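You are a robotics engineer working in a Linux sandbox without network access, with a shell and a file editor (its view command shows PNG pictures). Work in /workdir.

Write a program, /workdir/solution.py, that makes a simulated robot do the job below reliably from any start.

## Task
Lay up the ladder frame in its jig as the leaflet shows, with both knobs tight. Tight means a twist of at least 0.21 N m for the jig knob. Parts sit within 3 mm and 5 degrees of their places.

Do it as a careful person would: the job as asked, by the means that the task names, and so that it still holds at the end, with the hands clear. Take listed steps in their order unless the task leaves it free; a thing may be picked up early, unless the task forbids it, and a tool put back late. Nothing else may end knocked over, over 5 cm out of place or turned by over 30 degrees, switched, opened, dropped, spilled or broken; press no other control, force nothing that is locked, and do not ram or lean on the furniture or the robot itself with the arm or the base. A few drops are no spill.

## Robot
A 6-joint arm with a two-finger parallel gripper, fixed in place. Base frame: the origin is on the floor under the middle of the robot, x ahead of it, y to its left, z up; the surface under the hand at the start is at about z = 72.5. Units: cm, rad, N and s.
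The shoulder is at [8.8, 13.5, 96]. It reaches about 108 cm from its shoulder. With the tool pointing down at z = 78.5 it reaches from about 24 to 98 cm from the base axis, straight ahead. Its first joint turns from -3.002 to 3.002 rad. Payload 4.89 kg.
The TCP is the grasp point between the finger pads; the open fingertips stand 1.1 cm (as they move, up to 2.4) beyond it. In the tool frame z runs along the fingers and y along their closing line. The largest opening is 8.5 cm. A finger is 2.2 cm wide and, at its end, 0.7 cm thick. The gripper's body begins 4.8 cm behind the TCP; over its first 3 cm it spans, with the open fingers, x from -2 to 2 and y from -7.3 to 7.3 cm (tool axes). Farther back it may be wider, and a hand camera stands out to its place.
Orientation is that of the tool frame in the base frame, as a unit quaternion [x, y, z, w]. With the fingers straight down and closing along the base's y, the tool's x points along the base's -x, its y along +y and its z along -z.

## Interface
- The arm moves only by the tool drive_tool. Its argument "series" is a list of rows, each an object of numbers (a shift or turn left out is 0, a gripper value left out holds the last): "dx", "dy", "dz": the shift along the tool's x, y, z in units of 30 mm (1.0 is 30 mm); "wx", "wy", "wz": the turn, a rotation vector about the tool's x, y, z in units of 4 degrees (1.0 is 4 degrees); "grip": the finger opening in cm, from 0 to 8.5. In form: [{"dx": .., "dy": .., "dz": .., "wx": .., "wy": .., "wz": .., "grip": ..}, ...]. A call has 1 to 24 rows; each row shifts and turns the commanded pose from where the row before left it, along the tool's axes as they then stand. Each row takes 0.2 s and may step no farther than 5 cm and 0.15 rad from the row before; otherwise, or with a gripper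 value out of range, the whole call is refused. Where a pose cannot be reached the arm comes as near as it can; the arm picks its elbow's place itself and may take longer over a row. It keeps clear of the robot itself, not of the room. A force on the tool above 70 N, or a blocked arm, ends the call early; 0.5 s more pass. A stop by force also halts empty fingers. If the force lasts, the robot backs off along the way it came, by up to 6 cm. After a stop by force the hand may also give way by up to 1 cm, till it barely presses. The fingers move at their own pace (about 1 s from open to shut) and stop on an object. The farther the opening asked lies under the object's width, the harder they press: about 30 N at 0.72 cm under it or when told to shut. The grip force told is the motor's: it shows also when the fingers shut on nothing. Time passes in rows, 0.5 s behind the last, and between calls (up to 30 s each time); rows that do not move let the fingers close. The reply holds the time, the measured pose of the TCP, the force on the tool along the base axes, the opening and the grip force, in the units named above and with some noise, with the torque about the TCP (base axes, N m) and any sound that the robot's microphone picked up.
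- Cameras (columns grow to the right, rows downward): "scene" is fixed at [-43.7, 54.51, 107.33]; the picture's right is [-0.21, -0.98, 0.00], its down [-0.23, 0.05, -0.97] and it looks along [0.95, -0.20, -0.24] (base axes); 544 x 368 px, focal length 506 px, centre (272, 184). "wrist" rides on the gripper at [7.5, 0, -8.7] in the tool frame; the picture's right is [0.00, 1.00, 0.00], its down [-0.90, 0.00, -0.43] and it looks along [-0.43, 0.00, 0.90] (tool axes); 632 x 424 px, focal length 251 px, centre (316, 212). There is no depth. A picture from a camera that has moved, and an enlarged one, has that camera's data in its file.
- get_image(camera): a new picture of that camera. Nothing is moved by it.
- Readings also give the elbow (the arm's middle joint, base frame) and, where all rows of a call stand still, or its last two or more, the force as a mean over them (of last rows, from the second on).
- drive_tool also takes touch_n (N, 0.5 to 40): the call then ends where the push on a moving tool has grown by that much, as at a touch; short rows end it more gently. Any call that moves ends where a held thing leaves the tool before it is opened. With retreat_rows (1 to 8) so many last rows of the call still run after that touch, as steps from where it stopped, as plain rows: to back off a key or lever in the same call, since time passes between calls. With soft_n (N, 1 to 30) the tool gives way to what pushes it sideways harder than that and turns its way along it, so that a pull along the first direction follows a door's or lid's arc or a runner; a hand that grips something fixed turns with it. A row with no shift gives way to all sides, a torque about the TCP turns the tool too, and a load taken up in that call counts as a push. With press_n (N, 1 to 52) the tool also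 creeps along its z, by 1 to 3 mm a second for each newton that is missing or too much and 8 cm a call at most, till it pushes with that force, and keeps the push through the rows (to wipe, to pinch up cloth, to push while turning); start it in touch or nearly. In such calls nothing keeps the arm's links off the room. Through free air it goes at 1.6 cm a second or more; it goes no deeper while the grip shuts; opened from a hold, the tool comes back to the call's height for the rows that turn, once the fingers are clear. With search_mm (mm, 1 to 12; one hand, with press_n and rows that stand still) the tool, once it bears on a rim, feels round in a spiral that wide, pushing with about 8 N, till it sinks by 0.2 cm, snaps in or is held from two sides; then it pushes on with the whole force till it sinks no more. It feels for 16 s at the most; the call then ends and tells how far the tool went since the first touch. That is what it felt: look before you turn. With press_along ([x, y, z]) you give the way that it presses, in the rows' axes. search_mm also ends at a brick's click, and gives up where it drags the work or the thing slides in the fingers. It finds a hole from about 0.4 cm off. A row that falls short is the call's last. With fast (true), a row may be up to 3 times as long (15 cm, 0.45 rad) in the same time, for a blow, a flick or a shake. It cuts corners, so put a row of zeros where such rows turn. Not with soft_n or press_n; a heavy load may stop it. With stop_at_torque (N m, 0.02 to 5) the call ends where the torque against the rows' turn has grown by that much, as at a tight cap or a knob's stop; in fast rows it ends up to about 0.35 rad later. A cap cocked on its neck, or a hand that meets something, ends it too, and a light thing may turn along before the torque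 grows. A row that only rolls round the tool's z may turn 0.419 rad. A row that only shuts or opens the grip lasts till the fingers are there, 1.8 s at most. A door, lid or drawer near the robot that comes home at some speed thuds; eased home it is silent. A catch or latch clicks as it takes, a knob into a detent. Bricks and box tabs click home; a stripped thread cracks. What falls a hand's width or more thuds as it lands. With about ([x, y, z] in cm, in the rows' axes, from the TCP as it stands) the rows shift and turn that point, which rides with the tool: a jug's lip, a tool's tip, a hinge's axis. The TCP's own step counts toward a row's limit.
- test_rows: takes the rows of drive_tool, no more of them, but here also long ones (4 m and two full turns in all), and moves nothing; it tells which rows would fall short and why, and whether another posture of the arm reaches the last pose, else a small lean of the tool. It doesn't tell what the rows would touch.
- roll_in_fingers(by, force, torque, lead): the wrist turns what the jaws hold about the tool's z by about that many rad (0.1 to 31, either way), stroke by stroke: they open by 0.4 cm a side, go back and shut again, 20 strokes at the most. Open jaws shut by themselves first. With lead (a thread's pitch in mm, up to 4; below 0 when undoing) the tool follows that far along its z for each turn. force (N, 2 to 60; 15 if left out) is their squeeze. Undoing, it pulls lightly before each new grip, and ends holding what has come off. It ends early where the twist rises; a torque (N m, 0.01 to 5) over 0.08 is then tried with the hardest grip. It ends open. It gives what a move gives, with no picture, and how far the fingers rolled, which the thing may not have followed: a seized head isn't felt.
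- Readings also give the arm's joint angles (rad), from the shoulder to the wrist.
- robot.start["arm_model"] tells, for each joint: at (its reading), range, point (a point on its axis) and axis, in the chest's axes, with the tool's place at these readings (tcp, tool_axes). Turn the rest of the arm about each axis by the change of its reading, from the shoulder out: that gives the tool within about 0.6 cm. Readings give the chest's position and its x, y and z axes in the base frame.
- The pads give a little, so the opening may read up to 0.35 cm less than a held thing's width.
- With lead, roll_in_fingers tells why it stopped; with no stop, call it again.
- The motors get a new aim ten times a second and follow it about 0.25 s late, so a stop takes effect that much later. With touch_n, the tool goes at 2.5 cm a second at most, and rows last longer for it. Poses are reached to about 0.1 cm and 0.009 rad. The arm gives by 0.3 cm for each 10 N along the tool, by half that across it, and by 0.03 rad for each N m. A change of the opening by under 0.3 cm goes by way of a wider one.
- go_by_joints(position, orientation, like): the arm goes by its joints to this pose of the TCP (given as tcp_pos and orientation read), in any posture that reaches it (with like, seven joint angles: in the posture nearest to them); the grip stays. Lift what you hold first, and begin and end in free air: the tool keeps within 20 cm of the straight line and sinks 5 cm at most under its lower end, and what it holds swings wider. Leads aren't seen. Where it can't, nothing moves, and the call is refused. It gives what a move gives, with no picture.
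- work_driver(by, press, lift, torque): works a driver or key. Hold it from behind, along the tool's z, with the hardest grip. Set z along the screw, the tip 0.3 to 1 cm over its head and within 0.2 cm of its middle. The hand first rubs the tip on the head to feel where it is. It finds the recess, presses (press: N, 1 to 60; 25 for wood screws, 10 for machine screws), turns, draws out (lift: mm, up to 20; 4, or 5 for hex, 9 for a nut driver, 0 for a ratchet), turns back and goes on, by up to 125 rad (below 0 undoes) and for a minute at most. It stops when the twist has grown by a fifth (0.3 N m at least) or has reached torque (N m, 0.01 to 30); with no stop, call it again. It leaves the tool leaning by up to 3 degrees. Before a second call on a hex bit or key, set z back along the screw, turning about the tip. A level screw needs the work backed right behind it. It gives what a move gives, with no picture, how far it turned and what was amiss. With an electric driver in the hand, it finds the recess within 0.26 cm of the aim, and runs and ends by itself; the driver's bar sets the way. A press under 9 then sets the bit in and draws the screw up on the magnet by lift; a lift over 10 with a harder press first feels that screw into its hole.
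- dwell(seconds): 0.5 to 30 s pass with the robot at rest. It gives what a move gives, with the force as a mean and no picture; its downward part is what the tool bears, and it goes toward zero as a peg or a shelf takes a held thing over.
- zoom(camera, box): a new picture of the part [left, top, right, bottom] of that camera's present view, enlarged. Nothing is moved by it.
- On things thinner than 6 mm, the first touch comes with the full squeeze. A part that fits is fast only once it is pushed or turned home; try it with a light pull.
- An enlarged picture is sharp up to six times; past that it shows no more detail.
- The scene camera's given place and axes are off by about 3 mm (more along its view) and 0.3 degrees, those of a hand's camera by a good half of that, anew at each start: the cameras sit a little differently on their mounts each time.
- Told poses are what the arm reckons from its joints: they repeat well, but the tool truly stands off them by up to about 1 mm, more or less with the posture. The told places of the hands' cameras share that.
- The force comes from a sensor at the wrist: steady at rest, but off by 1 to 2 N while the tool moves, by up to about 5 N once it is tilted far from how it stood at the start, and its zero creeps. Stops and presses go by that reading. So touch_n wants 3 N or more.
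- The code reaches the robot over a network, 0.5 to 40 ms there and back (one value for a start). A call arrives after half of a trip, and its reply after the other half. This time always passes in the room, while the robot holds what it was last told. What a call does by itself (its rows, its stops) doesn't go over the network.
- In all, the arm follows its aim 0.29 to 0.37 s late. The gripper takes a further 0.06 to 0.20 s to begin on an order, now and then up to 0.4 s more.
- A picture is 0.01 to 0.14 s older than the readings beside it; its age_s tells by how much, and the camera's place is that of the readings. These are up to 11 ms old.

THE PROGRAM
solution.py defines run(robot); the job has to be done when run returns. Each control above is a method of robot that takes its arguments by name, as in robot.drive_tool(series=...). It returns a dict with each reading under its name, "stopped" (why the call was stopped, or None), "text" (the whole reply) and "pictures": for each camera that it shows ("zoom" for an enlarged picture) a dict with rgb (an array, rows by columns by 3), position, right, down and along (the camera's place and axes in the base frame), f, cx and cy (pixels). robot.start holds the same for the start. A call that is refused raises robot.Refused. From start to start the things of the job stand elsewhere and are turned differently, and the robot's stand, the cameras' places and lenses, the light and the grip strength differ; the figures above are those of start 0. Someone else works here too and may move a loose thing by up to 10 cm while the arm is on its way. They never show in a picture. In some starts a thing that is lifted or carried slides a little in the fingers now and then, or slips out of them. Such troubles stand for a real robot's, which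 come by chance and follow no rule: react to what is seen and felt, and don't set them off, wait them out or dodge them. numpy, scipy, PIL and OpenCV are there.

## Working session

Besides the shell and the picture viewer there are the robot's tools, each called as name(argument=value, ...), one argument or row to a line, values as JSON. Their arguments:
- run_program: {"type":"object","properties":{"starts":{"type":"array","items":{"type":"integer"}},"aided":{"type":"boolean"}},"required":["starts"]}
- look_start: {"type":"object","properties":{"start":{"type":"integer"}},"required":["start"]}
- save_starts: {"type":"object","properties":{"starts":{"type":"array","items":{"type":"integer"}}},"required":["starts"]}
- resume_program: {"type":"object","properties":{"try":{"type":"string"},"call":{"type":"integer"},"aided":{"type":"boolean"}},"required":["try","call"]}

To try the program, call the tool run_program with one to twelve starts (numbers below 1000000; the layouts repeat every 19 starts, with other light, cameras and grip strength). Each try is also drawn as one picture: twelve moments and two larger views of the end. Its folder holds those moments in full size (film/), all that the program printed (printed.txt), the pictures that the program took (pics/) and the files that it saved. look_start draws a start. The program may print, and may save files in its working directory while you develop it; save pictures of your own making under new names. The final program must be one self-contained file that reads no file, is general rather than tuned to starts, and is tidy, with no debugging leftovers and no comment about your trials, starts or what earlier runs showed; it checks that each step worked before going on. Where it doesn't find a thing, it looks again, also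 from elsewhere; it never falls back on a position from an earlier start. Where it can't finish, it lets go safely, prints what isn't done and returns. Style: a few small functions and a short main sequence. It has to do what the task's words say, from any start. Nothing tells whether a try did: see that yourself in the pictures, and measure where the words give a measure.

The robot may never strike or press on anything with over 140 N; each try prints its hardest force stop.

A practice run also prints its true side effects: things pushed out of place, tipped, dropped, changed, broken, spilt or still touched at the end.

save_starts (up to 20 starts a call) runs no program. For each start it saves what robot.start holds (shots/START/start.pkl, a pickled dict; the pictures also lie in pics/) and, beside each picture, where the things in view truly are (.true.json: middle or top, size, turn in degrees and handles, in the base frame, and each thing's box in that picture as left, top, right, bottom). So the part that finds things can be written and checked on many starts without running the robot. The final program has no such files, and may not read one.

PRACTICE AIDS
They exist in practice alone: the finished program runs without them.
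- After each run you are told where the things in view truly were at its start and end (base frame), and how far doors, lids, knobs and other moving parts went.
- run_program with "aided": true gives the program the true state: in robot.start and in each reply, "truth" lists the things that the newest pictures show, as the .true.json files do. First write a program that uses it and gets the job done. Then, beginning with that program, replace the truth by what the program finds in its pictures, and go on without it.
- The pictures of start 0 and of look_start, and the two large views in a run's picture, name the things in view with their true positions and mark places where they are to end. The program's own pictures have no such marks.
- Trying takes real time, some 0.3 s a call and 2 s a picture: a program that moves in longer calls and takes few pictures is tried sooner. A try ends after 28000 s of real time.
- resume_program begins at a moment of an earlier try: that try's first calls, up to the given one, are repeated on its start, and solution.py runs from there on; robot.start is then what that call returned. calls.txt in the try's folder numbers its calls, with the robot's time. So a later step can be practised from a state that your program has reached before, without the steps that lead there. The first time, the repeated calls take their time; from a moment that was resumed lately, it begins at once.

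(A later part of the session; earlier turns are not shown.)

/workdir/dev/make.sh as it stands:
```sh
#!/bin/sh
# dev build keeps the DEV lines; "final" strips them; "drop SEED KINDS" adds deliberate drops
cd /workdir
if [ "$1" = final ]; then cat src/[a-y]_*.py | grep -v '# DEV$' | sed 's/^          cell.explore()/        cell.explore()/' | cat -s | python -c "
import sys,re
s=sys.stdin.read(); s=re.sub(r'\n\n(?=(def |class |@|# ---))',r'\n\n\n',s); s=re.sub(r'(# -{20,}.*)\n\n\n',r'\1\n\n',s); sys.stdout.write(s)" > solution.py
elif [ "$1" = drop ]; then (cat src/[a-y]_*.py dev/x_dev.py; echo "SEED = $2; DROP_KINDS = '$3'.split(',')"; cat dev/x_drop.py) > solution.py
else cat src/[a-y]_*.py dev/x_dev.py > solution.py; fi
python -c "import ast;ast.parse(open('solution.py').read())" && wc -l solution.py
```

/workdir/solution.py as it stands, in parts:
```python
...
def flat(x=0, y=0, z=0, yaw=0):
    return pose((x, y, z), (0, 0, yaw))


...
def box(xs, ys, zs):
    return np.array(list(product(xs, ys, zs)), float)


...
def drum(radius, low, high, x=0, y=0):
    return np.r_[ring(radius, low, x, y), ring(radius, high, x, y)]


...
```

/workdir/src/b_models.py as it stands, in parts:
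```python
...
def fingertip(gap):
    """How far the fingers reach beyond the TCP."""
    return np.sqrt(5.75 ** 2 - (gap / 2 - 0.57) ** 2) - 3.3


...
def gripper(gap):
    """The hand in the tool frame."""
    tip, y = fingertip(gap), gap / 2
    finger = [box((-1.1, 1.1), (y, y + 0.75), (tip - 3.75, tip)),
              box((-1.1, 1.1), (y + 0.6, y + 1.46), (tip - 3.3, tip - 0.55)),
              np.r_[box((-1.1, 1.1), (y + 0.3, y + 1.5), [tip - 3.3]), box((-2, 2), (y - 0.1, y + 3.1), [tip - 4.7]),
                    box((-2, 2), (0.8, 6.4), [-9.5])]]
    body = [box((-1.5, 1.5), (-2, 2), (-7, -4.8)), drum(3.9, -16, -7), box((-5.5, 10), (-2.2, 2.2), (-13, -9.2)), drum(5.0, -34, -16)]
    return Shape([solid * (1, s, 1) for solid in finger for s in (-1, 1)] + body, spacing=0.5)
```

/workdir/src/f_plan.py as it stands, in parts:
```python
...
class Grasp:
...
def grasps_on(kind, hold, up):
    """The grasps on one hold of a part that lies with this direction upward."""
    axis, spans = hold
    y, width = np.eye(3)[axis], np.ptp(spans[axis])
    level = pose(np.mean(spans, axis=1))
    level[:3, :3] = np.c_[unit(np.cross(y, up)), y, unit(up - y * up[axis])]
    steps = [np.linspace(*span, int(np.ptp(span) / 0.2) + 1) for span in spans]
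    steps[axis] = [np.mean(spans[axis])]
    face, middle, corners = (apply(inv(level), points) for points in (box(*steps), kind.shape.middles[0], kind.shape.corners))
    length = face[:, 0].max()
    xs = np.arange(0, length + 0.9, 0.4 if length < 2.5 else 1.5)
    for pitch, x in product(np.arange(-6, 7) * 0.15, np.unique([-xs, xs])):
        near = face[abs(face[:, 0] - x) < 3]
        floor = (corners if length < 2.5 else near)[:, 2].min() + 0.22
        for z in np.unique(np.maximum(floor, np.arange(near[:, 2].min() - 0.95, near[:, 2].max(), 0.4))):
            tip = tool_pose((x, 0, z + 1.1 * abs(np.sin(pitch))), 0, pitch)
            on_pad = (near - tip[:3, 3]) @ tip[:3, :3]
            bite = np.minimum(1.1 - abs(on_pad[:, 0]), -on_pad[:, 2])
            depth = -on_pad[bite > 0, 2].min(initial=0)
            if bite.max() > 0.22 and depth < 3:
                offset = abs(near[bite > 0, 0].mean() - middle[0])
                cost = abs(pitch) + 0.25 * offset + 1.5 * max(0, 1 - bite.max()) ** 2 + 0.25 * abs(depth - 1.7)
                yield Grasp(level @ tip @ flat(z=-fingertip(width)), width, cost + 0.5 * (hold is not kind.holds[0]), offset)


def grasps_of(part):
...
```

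View /tmp/m.png

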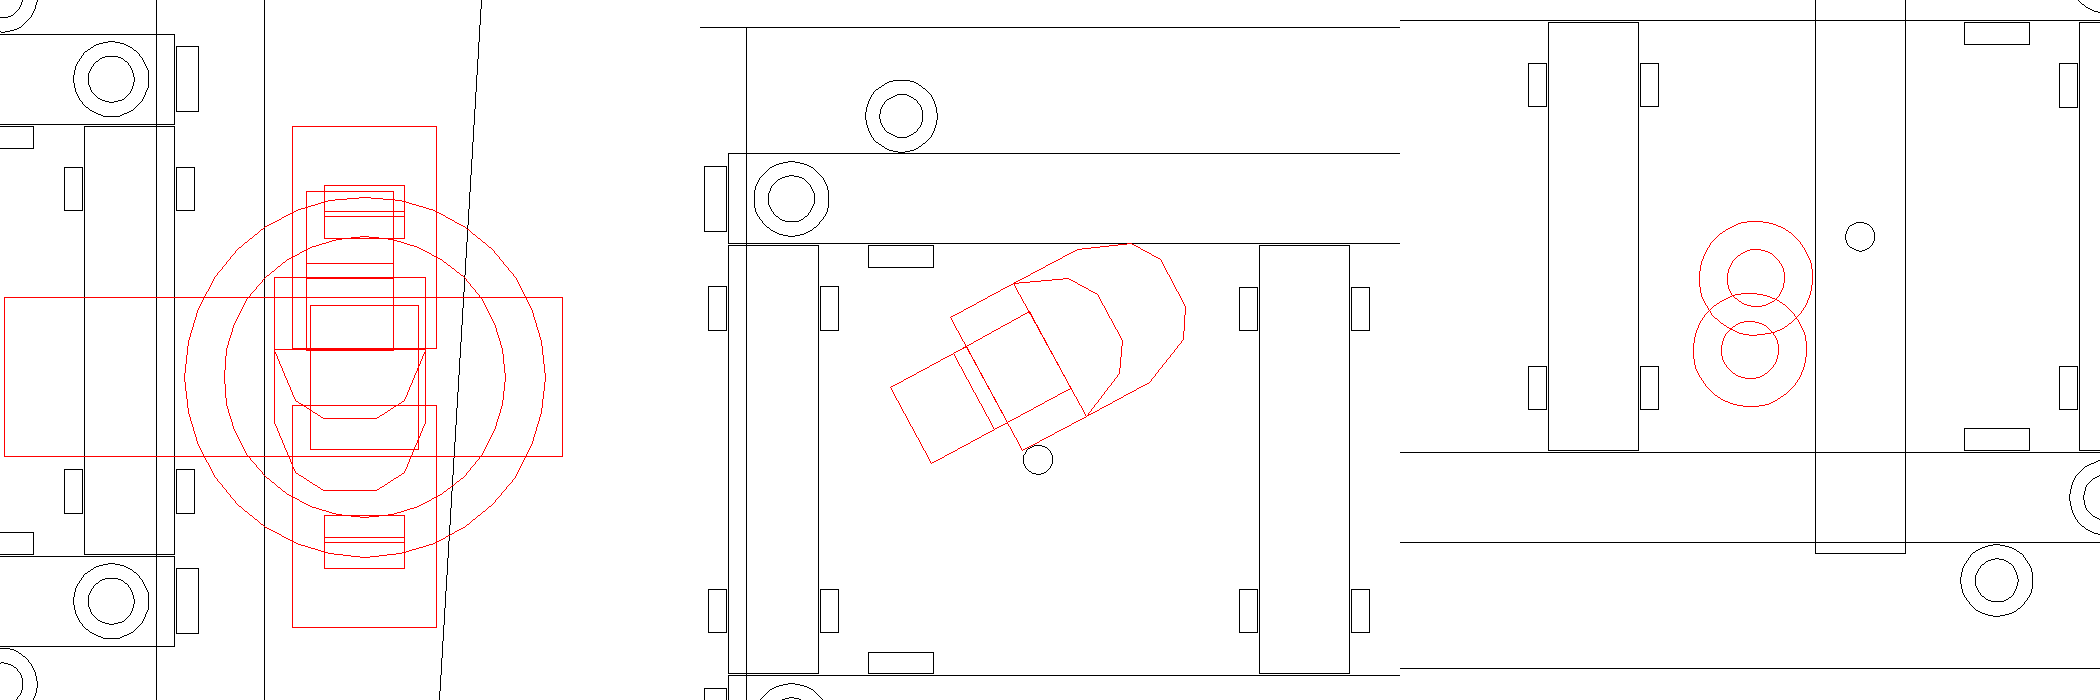

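```bash
cd /workdir; cat dev/resume.py; for r in 026_start12 026_start10 026_start3 026_start6; do echo $r; grep -n "DROPPED" runs/$r/log.txt | cut -c1-60; ls runs/$r/state_* | tail -4; done; head -3 runs/026_start12/calls.txt; awk '{t=$2+0} t>900 && t<912' runs/026_start12/calls.txt | cut -c1-140
```

```text
"""usage: resume.py TRY TIME  -> builds solution.py with the state saved last before TIME and prints the call to resume from"""
import sys,glob,pickle,os
d='/workdir/runs/'+sys.argv[1]; t=float(sys.argv[2])
files=sorted(glob.glob(d+'/**/state_*.pkl',recursive=True),key=os.path.basename)
f=[x for x in files if float(x[-10:-4])<=t][-1]; t=float(f[-10:-4])
os.system('sh /workdir/dev/make.sh '+' '.join(repr(a) for a in sys.argv[3:]))
s=open('/workdir/solution.py').read().replace('STATE = None','STATE = %r'%(pickle.load(open(f,'rb')),))
open('/workdir/solution.py','w').write(s)
calls=[l.split() for l in open(d+'/calls.txt') if l[0].isdigit()]
print('state',t,'call',[c for c in calls if abs(float(c[1])-t)<.11 and c[3] not in('get_image','zoom')][-1])
026_start12
43: 236 DROPPED rail [-14.51   3.24   6.09  -0.     0.    -2
64: 307 DROPPED rail [-20.12  -3.26   6.09  -0.    -0.    -2
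171: 906 DROPPED lug [-11.25   0.53   7.76   0.    -0.    -1
236:1427 DROPPED lug [18.81  3.61  6.45  0.    0.   -2.07]
259:1561 DROPPED clamp [-3.71 -3.46  7.29 -0.    0.    1.26]
273:1618 DROPPED clamp [ 3.95 -3.32  7.29  0.    0.    1.24]
289:1697 DROPPED knob [-0.55 -0.83  5.14 -0.    0.    0.45]
307:1922 DROPPED knob [30.06 -8.84  1.35  0.    0.    0.15]
runs/026_start12/state_1543.4.pkl
runs/026_start12/state_1600.4.pkl
runs/026_start12/state_1677.7.pkl
runs/026_start12/state_1907.2.pkl
026_start10
36: 201 DROPPED rail [-15.38   0.72   6.07  -0.     0.    -2
135: 657 DROPPED lug [-11.25   0.22   7.73  -0.     0.    -1
162: 835 DROPPED lug [19.22  2.24  5.91  0.   -0.   -2.07]
218:1233 DROPPED clamp [-4.22 -3.86  7.36 -0.   -0.    1.25]
235:1325 DROPPED clamp [-1.13 -1.35  6.09 -0.    0.    1.51]
250:1389 DROPPED knob [-0.5   0.44  5.11 -0.   -0.    0.44]
271:1645 DROPPED knob [-16.65   0.02   8.32   0.     0.    -
runs/026_start10/state_1202.0.pkl
runs/026_start10/state_1274.0.pkl
runs/026_start10/state_1368.7.pkl
runs/026_start10/state_1598.2.pkl
026_start3
40: 217 DROPPED rail [-15.72   1.08   6.05   0.     0.    -2
68: 413 DROPPED rail [-18.51  -3.25   6.35  -0.     0.    -2
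144: 706 DROPPED lug [-11.27   0.75   7.72  -0.     0.    -1
162: 827 DROPPED lug [19.39  4.61  5.41 -0.    0.   -2.09]
177: 905 DROPPED clamp [-3.73 -3.45  7.28  0.    0.    1.21]
195:1008 DROPPED clamp [-1.12 -1.37  6.08  0.    0.   -1.51]
211:1086 DROPPED knob [-0.62 -1.25  5.1   0.    0.    0.67]
runs/026_start3/state_0810.4.pkl
runs/026_start3/state_0884.0.pkl
runs/026_start3/state_0961.7.pkl
runs/026_start3/state_1065.5.pkl
026_start6
36: 194 DROPPED rail [-16.04  -0.85   6.06  -0.     0.    -2
59: 288 DROPPED rail [-18.77  -0.29   6.06   0.    -0.    -2
135: 613 DROPPED lug [-11.33   0.4    7.72  -0.    -0.    -1
150: 688 DROPPED lug [18.84  2.91  6.43  0.   -0.   -2.06]
165: 771 DROPPED clamp [-3.72 -3.47  7.29  0.   -0.    1.26]
183: 872 DROPPED clamp [-1.11 -1.32  6.09 -0.   -0.    1.51]
198: 934 DROPPED knob [-0.88 -2.21  5.11  0.   -0.    0.89]
216:1155 DROPPED knob [28.34 12.13  1.31 -0.   -0.    0.08]
runs/026_start6/state_0750.4.pkl
runs/026_start6/state_0824.8.pkl
runs/026_start6/state_0914.0.pkl
runs/026_start6/state_1139.7.pkl
1 1.4 s drive_tool
2 2.2 s drive_tool
3 4.4 s drive_tool
549 900.9 s drive_tool
550 906.1 s drive_tool
551 907.7 s drive_tool
552 910.7 s drive_tool
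553 910.7 s get_image
```

```bash
cd /workdir; python dev/resume.py 026_start12 906; awk '$2>=880 && $2<=912' runs/026_start12/calls.txt | tr '\n' ';'; echo; for x in "026_start10 835" "026_start3 1086" "026_start6 1155"; do set -- $x; awk -v t=$2 '$2>=t-1 && $2<=t+2' runs/$1/calls.txt | tr '\n' ';'; echo; done
```

```text
1536 solution.py
state 886.5 call ['537', '886.5', 's', 'drive_tool']
533 881.4 s drive_tool;534 882.4 s drive_tool;535 883.8 s drive_tool;536 885.0 s drive_tool;537 886.5 s drive_tool;538 886.5 s get_image;539 886.5 s zoom;540 887.6 s drive_tool;541 890.4 s drive_tool;542 890.4 s get_image;543 890.5 s zoom;544 892.1 s drive_tool;545 893.3 s drive_tool;546 896.3 s drive_tool;547 897.7 s drive_tool;548 899.0 s drive_tool;549 900.9 s drive_tool;550 906.1 s drive_tool;551 907.7 s drive_tool;552 910.7 s drive_tool;553 910.7 s get_image;
529 835.3 s drive_tool;530 837.0 s drive_tool;
662 1085.5 s drive_tool;663 1086.8 s drive_tool;
662 1154.9 s drive_tool;663 1156.3 s drive_tool;
```

resume_program(
  try="026_start12",
  call=550,
  aided=true,
)

```text
start 12: the program ran to its end; ended at 1632 s after 227 calls; force stops 0; side effects: none; picture: runs/027_start12/film.png
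truly, at the start (base frame, cm): jig pin middle [62.6, 15.1, 75.2], turned -42.0 degrees; flanged bush middle [90.7, 7.9, 74.3], turned 163.0 degrees; jig pin middle [56.9, 27.1, 75.2], turned 123.0 degrees; flanged bush middle [64.6, 7.9, 74.3], turned 58.0 degrees; jig pin middle [46.2, 27.9, 75.2], turned 13.0 degrees; flanged bush middle [65.4, 60.4, 74.3], turned -45.0 degrees; jig pin middle [94.7, 31.6, 75.2], turned -61.0 degrees; flanged bush middle [89.5, 33.2, 75.0], turned -52.0 degrees; side rail middle [41.7, 61.6, 73.7], turned 47.0 degrees; slotted end tube middle [24.4, 71.1, 73.7], turned 71.0 degrees; lifting lug middle [82.1, 29.4, 76.2], turned -41.0 degrees; bridge clamp middle [39.6, 39.4, 73.1], turned -50.0 degrees; side rail middle [36.0, 65.3, 73.7], turned 50.0 degrees; slotted end tube middle [32.4, 85.4, 73.7], turned -72.0 degrees; lifting lug middle [85.0, 32.8, 76.2], turned -41.0 degrees; bridge clamp middle [53.9, 24.2, 73.1], turned -45.0 degrees
truly, at the end (base frame, cm): jig pin middle [59.5, 29.5, 77.0], turned -26.0 degrees; flanged bush middle [53.4, 59.4, 78.1], turned -174.0 degrees; jig pin middle [57.2, 58.9, 77.0], turned 123.0 degrees; flanged bush middle [63.2, 28.9, 78.1], turned -143.0 degrees; jig pin middle [43.7, 45.3, 77.0], turned 28.0 degrees; flanged bush middle [73.6, 39.3, 78.1], turned 7.0 degrees; jig pin middle [73.0, 43.1, 77.0], turned -48.0 degrees; flanged bush middle [43.1, 49.2, 78.1], turned -22.0 degrees; side rail middle [63.5, 49.3, 77.3], turned -45.0 degrees; slotted end tube middle [48.0, 54.6, 77.3], turned 45.0 degrees; lifting lug middle [68.8, 33.8, 79.3], turned 45.0 degrees; bridge clamp middle [63.6, 38.9, 79.2], turned 45.0 degrees; side rail middle [53.2, 39.1, 77.3], turned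 135.0 degrees; slotted end tube middle [68.8, 33.8, 77.3], turned -135.0 degrees; lifting lug middle [48.0, 54.6, 79.3], turned 45.0 degrees; bridge clamp middle [53.1, 49.4, 79.2], turned 45.0 degrees
Trying again: the lug is not where it was.
The frame is laid up and clamped.
sim time 1631.9
```

```bash
cd /workdir; head -50 runs/027_start12/log.txt | cut -c1-230
```

```text
 906 missing [] [58.41 44.24 76.    0.   -0.   -0.79] [-0.07  0.06 -0.1   0.    0.   -0.  ]
 911 seen lug 0.41 [ 0.12  0.01  0.   -0.    0.   -0.  ] grasp 0.09 0.6 [27.26  6.36  3.89 -0.11  3.14 -0.  ]
 911 TROUBLE the lug is not where it was 4.47 [82.2  29.45 90.73] 
 919 match lug 0.54 [-3.58  2.51  0.35  0.72 -1.77 -1.77]
 936   close 0.47 [-4.11  2.25  0.19  0.52 -1.93 -1.92] [-0.  1. -0.]
 936 match lug 0.53 [-4.61  2.35  2.85  0.65  1.83  1.83]
 955   close 0.23 [-3.95  4.03  2.77  2.06  0.41 -1.34] [-0.9   0.34 -0.28]
 992 match lug 0.69 [-7.06  3.08  0.3   0.94  1.56  1.56]
1023   close 0.79 [-7.08  3.06  0.38  0.93  1.56  1.56] [0. 1. 0.]
1053 on top [0.08 0.   0.04] [0.3, 0.3, 1.7]
1056 PUSHED [-1.64  0.55  0.02] [ 0.27 -0.03  0.02] [4.1, -1.6, 7.6] 
1068 match lug 0.73 [-8.02  2.54  0.35  0.92  1.57  1.57]
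1068   TRUTH [ 0.06  0.1  -0.05] tilt 90 mine 90.0
1090 seen lug 0.75 [ 0.05  0.   -0.   -0.   -0.    0.  ] grasp 5.38 6.3 [-6.98  2.2   2.11  2.71 -1.59  0.  ]
1096 grip 6.28 42.8 [-0.07 -0.   -0.16 -0.   -0.    0.  ] [0.4, 0.1, 3.5] [-0.07, 0.06, 0.01]
1105 parked [-27.    -6.    -3.24   0.27  -2.08  -2.08] [-0.02 -0.04  0.17] [0.2, 0.4, 0.9]
1120 seen lug 0.76 [ 0.    0.02  0.   -0.   -0.   -0.  ] grasp 0.09 0.6 [26.93 10.87  3.89 -0.12  3.14  0.  ]
1127 grip 0.61 43.3 [0.04 0.03 0.05 0.01 0.01 0.01] [0.3, 0.2, 1.4] [-0.03, 0.08, -0.01]
1136 in hand 0.75 0.75 [-0.07  0.03 -0.02  0.01  0.    0.  ] 0.61 [0.8, 0.2, -0.1] [0.0, 0.09, -0.01]
1136 host 0.91 [ 0.08  0.02 -0.01]
1137 in hand 0.77 0.77 [-0.02  0.05 -0.01  0.    0.    0.  ] 0.61 [0.7, 0.4, 0.2] [-0.02, 0.09, 0.0]
1137 host 0.88 [ 0.04  0.05 -0.01]
1141 down [ 0.03 -0.    0.02] [0.4, 0.1, 1.7] [0.0, 0.06, -0.01]
1147 PLACED lug 0.86 0.26 [ 0.06 -0.01  0.04 -0.    0.   -0.  ]
1153 seen lug 0.79 [-0.1  -0.   -0.07 -0.    0.    0.  ] grasp 2.58 4.2 [-27.66  -3.56  -0.94   2.04  -1.56   0.8 ]
1160 grip 4.2 42.8 [-0.05  0.01 -0.02 -0.   -0.    0.  ] [3.0, -2.3, 0.6] [0.33, 0.3, -0.35]
1169 in hand 0.74 0.76 [ 0.3  -0.03  0.11 -0.   -0.07 -0.01] 4.2 [1.5, -3.0, 1.2] [0.49, 0.28, 0.08]
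1169 host 0.94 [ 0.07 -0.12  0.05]
1171 in hand 0.77 0.77 [-0.01  0.03 -0.    0.    0.   -0.  ] 4.2 [1.1, -2.8, 0.9] [0.47, 0.2, 0.1]
1171 host 0.94 [ 0.07 -0.1   0.05]
1175 down [ 0.05 -0.    0.08] [1.4, -2.7, 2.0] [0.44, 0.2, 0.12]
1180 PLACED lug 0.87 0.46 [ 0.04  0.1   0.09  0.02 -0.   -0.01]
1184 seen clamp 0.95 [ 0.04  0.03 -0.    0.   -0.    0.  ] grasp 0.26 2.5 [ 11.01 -17.33  -0.94  -0.    -3.14   0.  ]
1191 grip 2.48 43.9 [-0.06  0.    0.02  0.   -0.    0.  ] [0.7, 0.1, 1.6] [0.12, 0.17, -0.01]
1197 in hand 0.9 0.9 [-0.06  0.02 -0.03  0.    0.   -0.  ] 2.48 [0.3, 0.2, -0.4] [0.0, 0.04, -0.01]
1197 host 0.89 [0.02 0.02 0.  ]
1198 in hand 0.9 0.9 [ 0.02  0.    0.01  0.    0.   -0.  ] 2.48 [0.7, 0.5, -0.2] [-0.05, 0.09, -0.01]
1198 host 0.87 [0.   0.01 0.  ]
1203 down [ 0.05 -0.02 -0.01] [0.7, 0.4, 0.5] [-0.01, 0.05, -0.01]
1209 PLACED clamp 0.92 0.27 [-0.   -0.02 -0.08 -0.   -0.01  0.  ]
1213 seen clamp 0.95 [ 0.04  0.02 -0.    0.   -0.    0.  ] grasp 0.53 2.5 [ -9.86 -16.61  -0.94   0.15   3.14  -0.  ]
1221 grip 2.48 43.9 [-0.06  0.03 -0.05 -0.    0.    0.  ] [0.3, 0.2, 2.0] [-0.23, -0.15, -0.04]
1226 in hand 0.85 0.91 [ 0.03  0.08  0.32  0.01  0.   -0.  ] 2.48 [0.7, 0.2, -0.3] [0.0, 0.09, -0.02]
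1226 host 0.87 [-0.    0.05  0.04]
1228 in hand 0.9 0.9 [ 0.02 -0.05  0.01 -0.   -0.    0.  ] 2.48 [0.6, 0.3, -0.5] [-0.02, 0.07, -0.02]
1228 host 0.86 [-0.    0.02  0.04]
1232 down [ 0.05 -0.05  0.05] [0.7, 0.5, 1.0] [-0.01, 0.0, 0.0]
1239 PLACED clamp 0.93 0.26 [ 0.01 -0.03 -0.07 -0.   -0.    0.  ]
1244 seen knob 0.9 [-0.02 -0.01  0.    0.    0.    0.04] grasp 0.15 3.17 [40.52 -5.78 -0.59  1.26 -2.88  0.  ]
1250 grip 3.15 44.1 [-0.02 -0.03 -0.02  0.    0.    0.  ] [0.7, 0.1, 1.2] [0.02, 0.09, -0.01]
```

```bash
cd /workdir; python dev/resume.py 026_start3 1086
```

```text
1536 solution.py
state 1065.5 call ['649', '1065.5', 's', 'drive_tool']
```

resume_program(
  try="026_start3",
  call=662,
  aided=true,
)

```text
start 3: the program ran to its end; ended at 1822 s after 191 calls; force stops 0; side effects: none; picture: runs/028_start3/film.png
truly, at the start (base frame, cm): jig pin middle [39.0, 27.4, 75.2], turned 77.0 degrees; flanged bush middle [84.2, 43.0, 74.3], turned -98.0 degrees; jig pin middle [54.2, 16.4, 76.4], turned -30.0 degrees; flanged bush middle [93.0, 14.7, 74.3], turned 91.0 degrees; jig pin middle [71.9, 18.4, 75.2], turned 123.0 degrees; flanged bush middle [80.3, 39.1, 74.3], turned -88.0 degrees; jig pin middle [93.3, 3.5, 75.2], turned 104.0 degrees; flanged bush middle [79.4, 28.3, 74.3], turned 47.0 degrees; side rail middle [40.3, 52.3, 73.7], turned 45.0 degrees; slotted end tube middle [18.3, 63.2, 73.7], turned 44.0 degrees; lifting lug middle [85.2, 23.4, 76.2], turned -44.0 degrees; bridge clamp middle [39.9, 34.8, 73.1], turned -51.0 degrees; side rail middle [37.4, 57.6, 73.7], turned 40.0 degrees; slotted end tube middle [37.0, 83.0, 73.7], turned -38.0 degrees; lifting lug middle [88.4, 26.6, 76.2], turned -44.0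 degrees; bridge clamp middle [54.0, 17.2, 73.1], turned -57.0 degrees
truly, at the end (base frame, cm): jig pin middle [43.6, 38.3, 77.0], turned 93.0 degrees; flanged bush middle [53.5, 52.4, 78.1], turned -83.0 degrees; jig pin middle [57.2, 51.8, 77.0], turned -2.0 degrees; flanged bush middle [73.6, 32.3, 78.1], turned 150.0 degrees; jig pin middle [59.5, 22.4, 77.0], turned 141.0 degrees; flanged bush middle [43.1, 42.0, 78.1], turned -54.0 degrees; jig pin middle [73.1, 36.0, 77.0], turned 121.0 degrees; flanged bush middle [63.3, 21.9, 78.1], turned 107.0 degrees; side rail middle [53.2, 32.0, 77.3], turned 135.0 degrees; slotted end tube middle [47.8, 47.6, 77.3], turned 45.0 degrees; lifting lug middle [47.8, 47.6, 79.3], turned -134.0 degrees; bridge clamp middle [63.6, 31.8, 79.2], turned -135.0 degrees; side rail middle [63.5, 42.3, 77.3], turned -45.0 degrees; slotted end tube middle [68.8, 26.7, 77.3], turned -135.0 degrees; lifting lug middle [68.8, 26.8, 79.3], turned 45.0 degrees; bridge clamp middle [53.1, 42.3, 79.2], turned 45.0 degrees
Trying again: the knob is not where it was.
Trying again: the knob is not where it was.
The frame is laid up and clamped.
sim time 1821.6
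```

```bash
cd /workdir; cut -c1-200 runs/028_start3/log.txt | head -120
```

```text
1086 missing [] [58.36 37.19 76.04 -0.   -0.   -0.79] [ 0.22  0.14 -0.38  0.   -0.    0.  ]
1090 seen knob 0.04 [ 0.03  0.01 -0.   -0.    0.   -0.  ] grasp 0.14 3.17 [40.09 -8.77 -0.59  0.81 -3.03  0.  ]
1090 TROUBLE the knob is not where it was 4.61 [80.41  2.58 84.6 ] 
1098 match knob 0.39 [14.5  -8.61  5.29  1.11  1.27 -1.11]
1112   close 0.33 [14.63 -8.67  5.33  1.55  1.08 -0.88] [-0.92  0.32 -0.23]
1112 match knob 0.31 [70.14 12.01 -2.2  -0.   -3.14 -0.  ]
1112   close 0.37 [70.68 12.75 -2.57 -0.67 -0.83  2.89] [-0.39 -0.51  0.76]
1112 match knob 0.27 [12.67  6.38  4.11  0.    0.   -0.  ]
1132   close 0.21 [13.39  6.85  4.18  0.01 -0.23  0.04] [0.23 0.   0.97]
1170 match knob 0.55 [ 4.36 -3.13  1.4  -0.02  3.14  0.  ]
1194   close 0.87 [ 4.35 -3.14  1.34 -0.03  3.14  0.  ] [-0. -0. -1.]
1204 PLACED clamp 0.91 0.41 [-0.1  -0.04 -0.07  0.    0.    0.  ]
1206 PLACED clamp 0.92 0.51 [-0.02 -0.1  -0.06 -0.04 -0.    0.01]
1246 on top [0.01 0.08 0.09] [-0.1, 0.6, 1.2]
1249 PUSHED [1.38 1.45 0.08] [-0.01  0.01  0.08] [-2.1, -2.4, 6.6] 
1262 match knob 0.6 [ 4.5  -1.9   1.41  0.03 -3.14 -0.  ]
1274   close 0.85 [ 4.48 -1.91  1.33 -0.05 -3.14 -0.  ] [ 0.  0. -1.]
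1306 seen knob 0.76 [ 0.04  0.01 -0.    0.   -0.   -0.01] grasp 5.66 3.17 [ 3.27 -1.87  3.06  2.91 -0.04  1.15]
1312 grip 3.16 30.7 [-0.   -0.    0.04  0.   -0.    0.  ] [-0.8, -0.2, 1.4] [0.03, 0.01, 0.09]
1326 parked [-27.    -3.    -2.    -2.08  -0.27  -2.08] [-0.04  0.01  0.09] [-1.5, -0.7, 1.7]
1347 seen knob 0.74 [ 0.    0.24 -0.24 -0.01 -0.   -0.  ] grasp 1.43 3.17 [-25.26  -2.53  -0.37   0.37  -2.82   0.06]
1353 grip 3.16 30.5 [ 0.02 -0.02  0.08  0.    0.   -0.  ] [-0.1, 0.6, -0.1] [-0.09, -0.01, 0.06]
1360 parked [-30.     0.    -2.82  -0.5    0.    -3.1 ] [ 0.02  0.01 -0.14] [-2.0, -0.8, 0.5]
1369 seen knob 0.17 [-0.01 -0.05  0.    0.   -0.    0.  ] grasp 0.48 3.17 [-29.42   0.    -0.5    0.    -2.8   -0.  ]
1369 TROUBLE the knob is not where it was 4.55 [39.75 55.89 84.14] 
1382 match knob 0.87 [-30.42   0.1   -3.18   0.     0.     0.01]
1392 PLACED clamp 0.91 0.35 [-0.06 -0.   -0.08  0.   -0.    0.  ]
1394 PLACED clamp 0.91 0.59 [-0.06 -0.16 -0.06 -0.05 -0.01  0.01]
1399 seen knob 0.82 [ 0.   -0.02  0.    0.   -0.   -0.01] grasp 0.14 3.17 [-30.42   0.1   -0.57   2.23  -2.21  -0.  ]
1405 grip 3.16 31.0 [-0.05  0.01 -0.01 -0.   -0.   -0.  ] [-0.8, 0.6, 0.7] [-0.11, -0.08, 0.05]
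1410 in hand 0.72 0.72 [ 0.03  0.08  0.01  0.   -0.   -0.  ] 3.16 [-0.7, 0.3, -0.4] [-0.06, -0.1, 0.04]
1410 host 0.8 [0.01 0.02 0.  ]
1412 in hand 0.73 0.73 [-0. -0. -0.  0. -0. -0.] 3.16 [-0.9, 0.2, -0.9] [-0.05, -0.12, 0.02]
1412 host 0.82 [ 0.01 -0.    0.02]
1414 down [-0.02  0.02  0.07] [-0.3, 0.1, 0.5] [-0.02, -0.08, 0.04]
1482 rolled [53.12 42.37 83.24] 4.76 [-0.09, -0.14, 0.03]  | fingers rolled: 18.326 | strokes: 7
1549 rolled [53.08 42.27 83.01] 4.76 [-0.08, -0.02, 0.03]  | fingers rolled: 15.708 | strokes: 6
1586 rolled [53.12 42.36 82.98] 4.73 [-0.13, -0.16, 0.03]  | fingers rolled: 3.944 | strokes: 4 | stopped: the twist at the wrist rose to the torque asked for
1591 PLACED knob 0.84 0.11 [-0.01 -0.01  0.01  0.01  0.   -0.  ]
1598 seen knob 0.87 [-0.04  0.01 -0.    0.    0.    0.  ] grasp 0.59 3.17 [32.4  26.81 -0.78 -1.36  2.37  0.31]
1605 grip 3.13 30.5 [-0.05 -0.03  0.03 -0.   -0.01  0.  ] [-0.7, 0.1, 0.8] [-0.04, -0.09, 0.03]
1620 parked [-27.     0.    -3.18   0.     0.     0.  ] [-0.    0.07 -0.  ] [-0.8, 0.4, 0.1]
1627 seen knob 0.83 [-0.14  0.03  0.    0.    0.   -0.02] grasp 0.14 3.17 [-27.     0.    -0.57   2.22  -2.22  -0.  ]
1634 grip 3.13 30.5 [ 0.01  0.02  0.07 -0.   -0.    0.  ] [-0.1, 0.6, 0.0] [-0.11, -0.04, 0.02]
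1641 in hand 0.76 0.76 [-0.04  0.07 -0.02  0.   -0.   -0.  ] 3.13 [-0.6, 0.8, -1.3] [-0.15, -0.09, 0.04]
1641 host 0.81 [-0.01  0.01  0.03]
1642 in hand 0.75 0.75 [ 0.01  0.01  0.    0.   -0.   -0.  ] 3.13 [-0.4, 0.8, -0.7] [-0.13, -0.06, 0.02]
1642 host 0.8 [0.02 0.   0.01]
1645 down [-0.01  0.   -0.  ] [-1.1, 1.1, 0.4] [-0.15, -0.18, 0.01]
1712 rolled [63.61 31.95 83.3 ] 4.73 [-0.05, -0.02, 0.01]  | fingers rolled: 18.326 | strokes: 7
1779 rolled [63.55 31.84 83.12] 4.73 [-0.15, -0.02, 0.03]  | fingers rolled: 15.708 | strokes: 6
1816 rolled [63.57 31.86 83.08] 4.64 [-0.13, -0.13, 0.02]  | fingers rolled: 3.944 | strokes: 4 | stopped: the twist at the wrist rose to the torque asked for
1820 PLACED knob 0.85 0.08 [-0.01 -0.01  0.01  0.01 -0.   -0.  ]
```

```bash
cd /workdir; sh dev/make.sh final; cp solution.py dev/final_v2.py; rm -rf dev/src_v2; cp -r src dev/src_v2; grep -n "DEV\|log(\|save(\|keep(\|verify(" solution.py; awk 'length>125{print FILENAME":"NR": "length}' solution.py; python - <<'E'
import ast,re
s=open('/workdir/solution.py').read(); t=ast.parse(s)
names=[n.name for n in ast.walk(t) if isinstance(n,(ast.FunctionDef,ast.ClassDef))]
names+=[a.asname or a.name for n in ast.walk(t) if isinstance(n,(ast.Import,ast.ImportFrom)) for a in n.names]
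names+=[x.id for n in t.body if isinstance(n,ast.Assign) for tg in n.targets for x in ast.walk(tg) if isinstance(x,ast.Name)]
print([n for n in names if len(re.findall(r'\b'+n+r'\b',s))<2])
E
tail -45 solution.py; ls runs/028_start3 runs/023_start109 | head -40; cat dev/scores.py
```

```text
1472 solution.py
491:    red, green, blue = np.moveaxis(np.log(rooted ** 2 + 8), -1, 0)
solution.py:308: 134
solution.py:826: 126
['run']

def seat_next_part(cell):
    """Fill one more seat, starting anew whenever a step fails."""
    count, failed = len(cell.seated), False
    for _ in range(16):
        kind, seat = cell.empty_seats()[0]
        try:
            if failed:
                recover(cell)
            failed = False
            advance(cell, kind, cell.jig.pose @ seat)
        except (Trouble, cell.arm.robot.Refused) as trouble:
            print('Trying again: %s.' % trouble)
            failed = True
        if len(cell.seated) > count:
            return
    raise Trouble('a %s could not be seated' % kind.name)


def withdraw(cell):
    """Leave with an empty hand, clear of the work. What cannot be put aside is lowered where it hangs."""
    arm = cell.arm
    with suppress(Trouble, arm.robot.Refused):
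        if cell.held is not None:
            empty_hand(cell)
    try:
        if cell.held is not None:
            arm.feel(raised(arm.aim, BENCH + 2.5 - arm.aim[2, 3]))
            let_go(cell)
        arm.move(raised(arm.aim, max(0, BENCH + 22 - arm.aim[2, 3])), step=2)
    except (Trouble, arm.robot.Refused) as trouble:
        print('The hand could not get clear: %s.' % trouble)


def run(robot):
    cell = Cell(robot)
    try:
        cell.explore()
        while cell.empty_seats():
            seat_next_part(cell)
    except (Trouble, robot.Refused) as trouble:
        print('Stopped: %s.' % trouble)
    withdraw(cell)
    left = ', '.join(kind.name for kind, _ in cell.empty_seats())
    print('Not done: %s.' % left if left else 'The frame is laid up and clamped.')
runs/023_start109:
calls.txt
film
film.png
log.txt
pics
printed.txt
solution.py
state_0048.4.pkl
state_0103.2.pkl
state_0129.7.pkl
state_0155.3.pkl
state_0184.7.pkl
state_0218.6.pkl
state_0277.0.pkl
state_0305.8.pkl
state_0339.7.pkl
state_0374.4.pkl
state_0404.3.pkl
state_0437.0.pkl
state_0469.0.pkl
state_0498.4.pkl
state_0530.0.pkl
state_0557.7.pkl
state_0590.1.pkl
state_0620.7.pkl
state_0817.6.pkl

runs/028_start3:
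calls.txt
film
film.png
log.txt
pics
printed.txt
search_1097.7.pkl
search_1170.1.pkl
search_1261.9.pkl
search_1382.2.pkl
solution.py
import glob,re,numpy as np,os,collections,sys
D=collections.defaultdict(list)
for f in sorted(x for a in sys.argv[1:] for x in glob.glob('/workdir/runs/%s*/log.txt'%a)):
    for l in open(f):
        m=re.match(r'\s*\d+ (seen|PLACED) ([a-z ]+) ([\d.]+)',l)
        if m: kind=m[2]; D[kind,m[1]].append(float(m[3]))
        m=re.match(r'\s*\d+ in hand ([\d.]+) ([\d.]+)',l)
        if m: D[kind,'hand'].append(float(m[2]))
for k,v in sorted(D.items()): print(*k,len(v),'median %.2f'%np.median(v),'lowest',*sorted(x for x in v if x>0.4)[:7])
```

```bash
cd /workdir; python - <<'E'
p='src/b_models.py'; s=open(p).read()
s=s.replace("""    body = [box((-1.5, 1.5), (-2, 2), (-7, -4.8)), drum(3.9, -16, -7), box((-5.5, 10), (-2.2, 2.2), (-13, -9.2)), drum(5.0, -34, -16)]
""","""    body = [box((-1.5, 1.5), (-2, 2), (-7, -4.8)), drum(3.9, -16, -7), box((-5.5, 10), (-2.2, 2.2), (-13, -9.2)),
            drum(5.0, -34, -16)]
""")
open(p,'w').write(s)
p='src/f_plan.py'; s=open(p).read()
s=s.replace("""                cost = abs(pitch) + 0.25 * offset + 1.5 * max(0, 1 - bite.max()) ** 2 + 0.25 * abs(depth - 1.7)
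                yield Grasp(level @ tip @ flat(z=-fingertip(width)), width, cost + 0.5 * (hold is not kind.holds[0]), offset)
""","""                cost = abs(pitch) + 0.25 * offset + 1.5 * max(0, 1 - bite.max()) ** 2 + 0.25 * abs(depth - 1.7)
                cost += 0.5 * (hold is not kind.holds[0])
                yield Grasp(level @ tip @ flat(z=-fingertip(width)), width, cost, offset)
""")
open(p,'w').write(s)
E
sh dev/make.sh final; awk 'length>125{print FILENAME":"NR": "length}' solution.py; cp solution.py dev/final_v2.py; rm -rf dev/src_v2; cp -r src dev/src_v2; df -h /workdir | tail -1
```

```text
1474 solution.py
solution.py:827: 126
/dev/vda        252G  6.8G   75G   9% /
```

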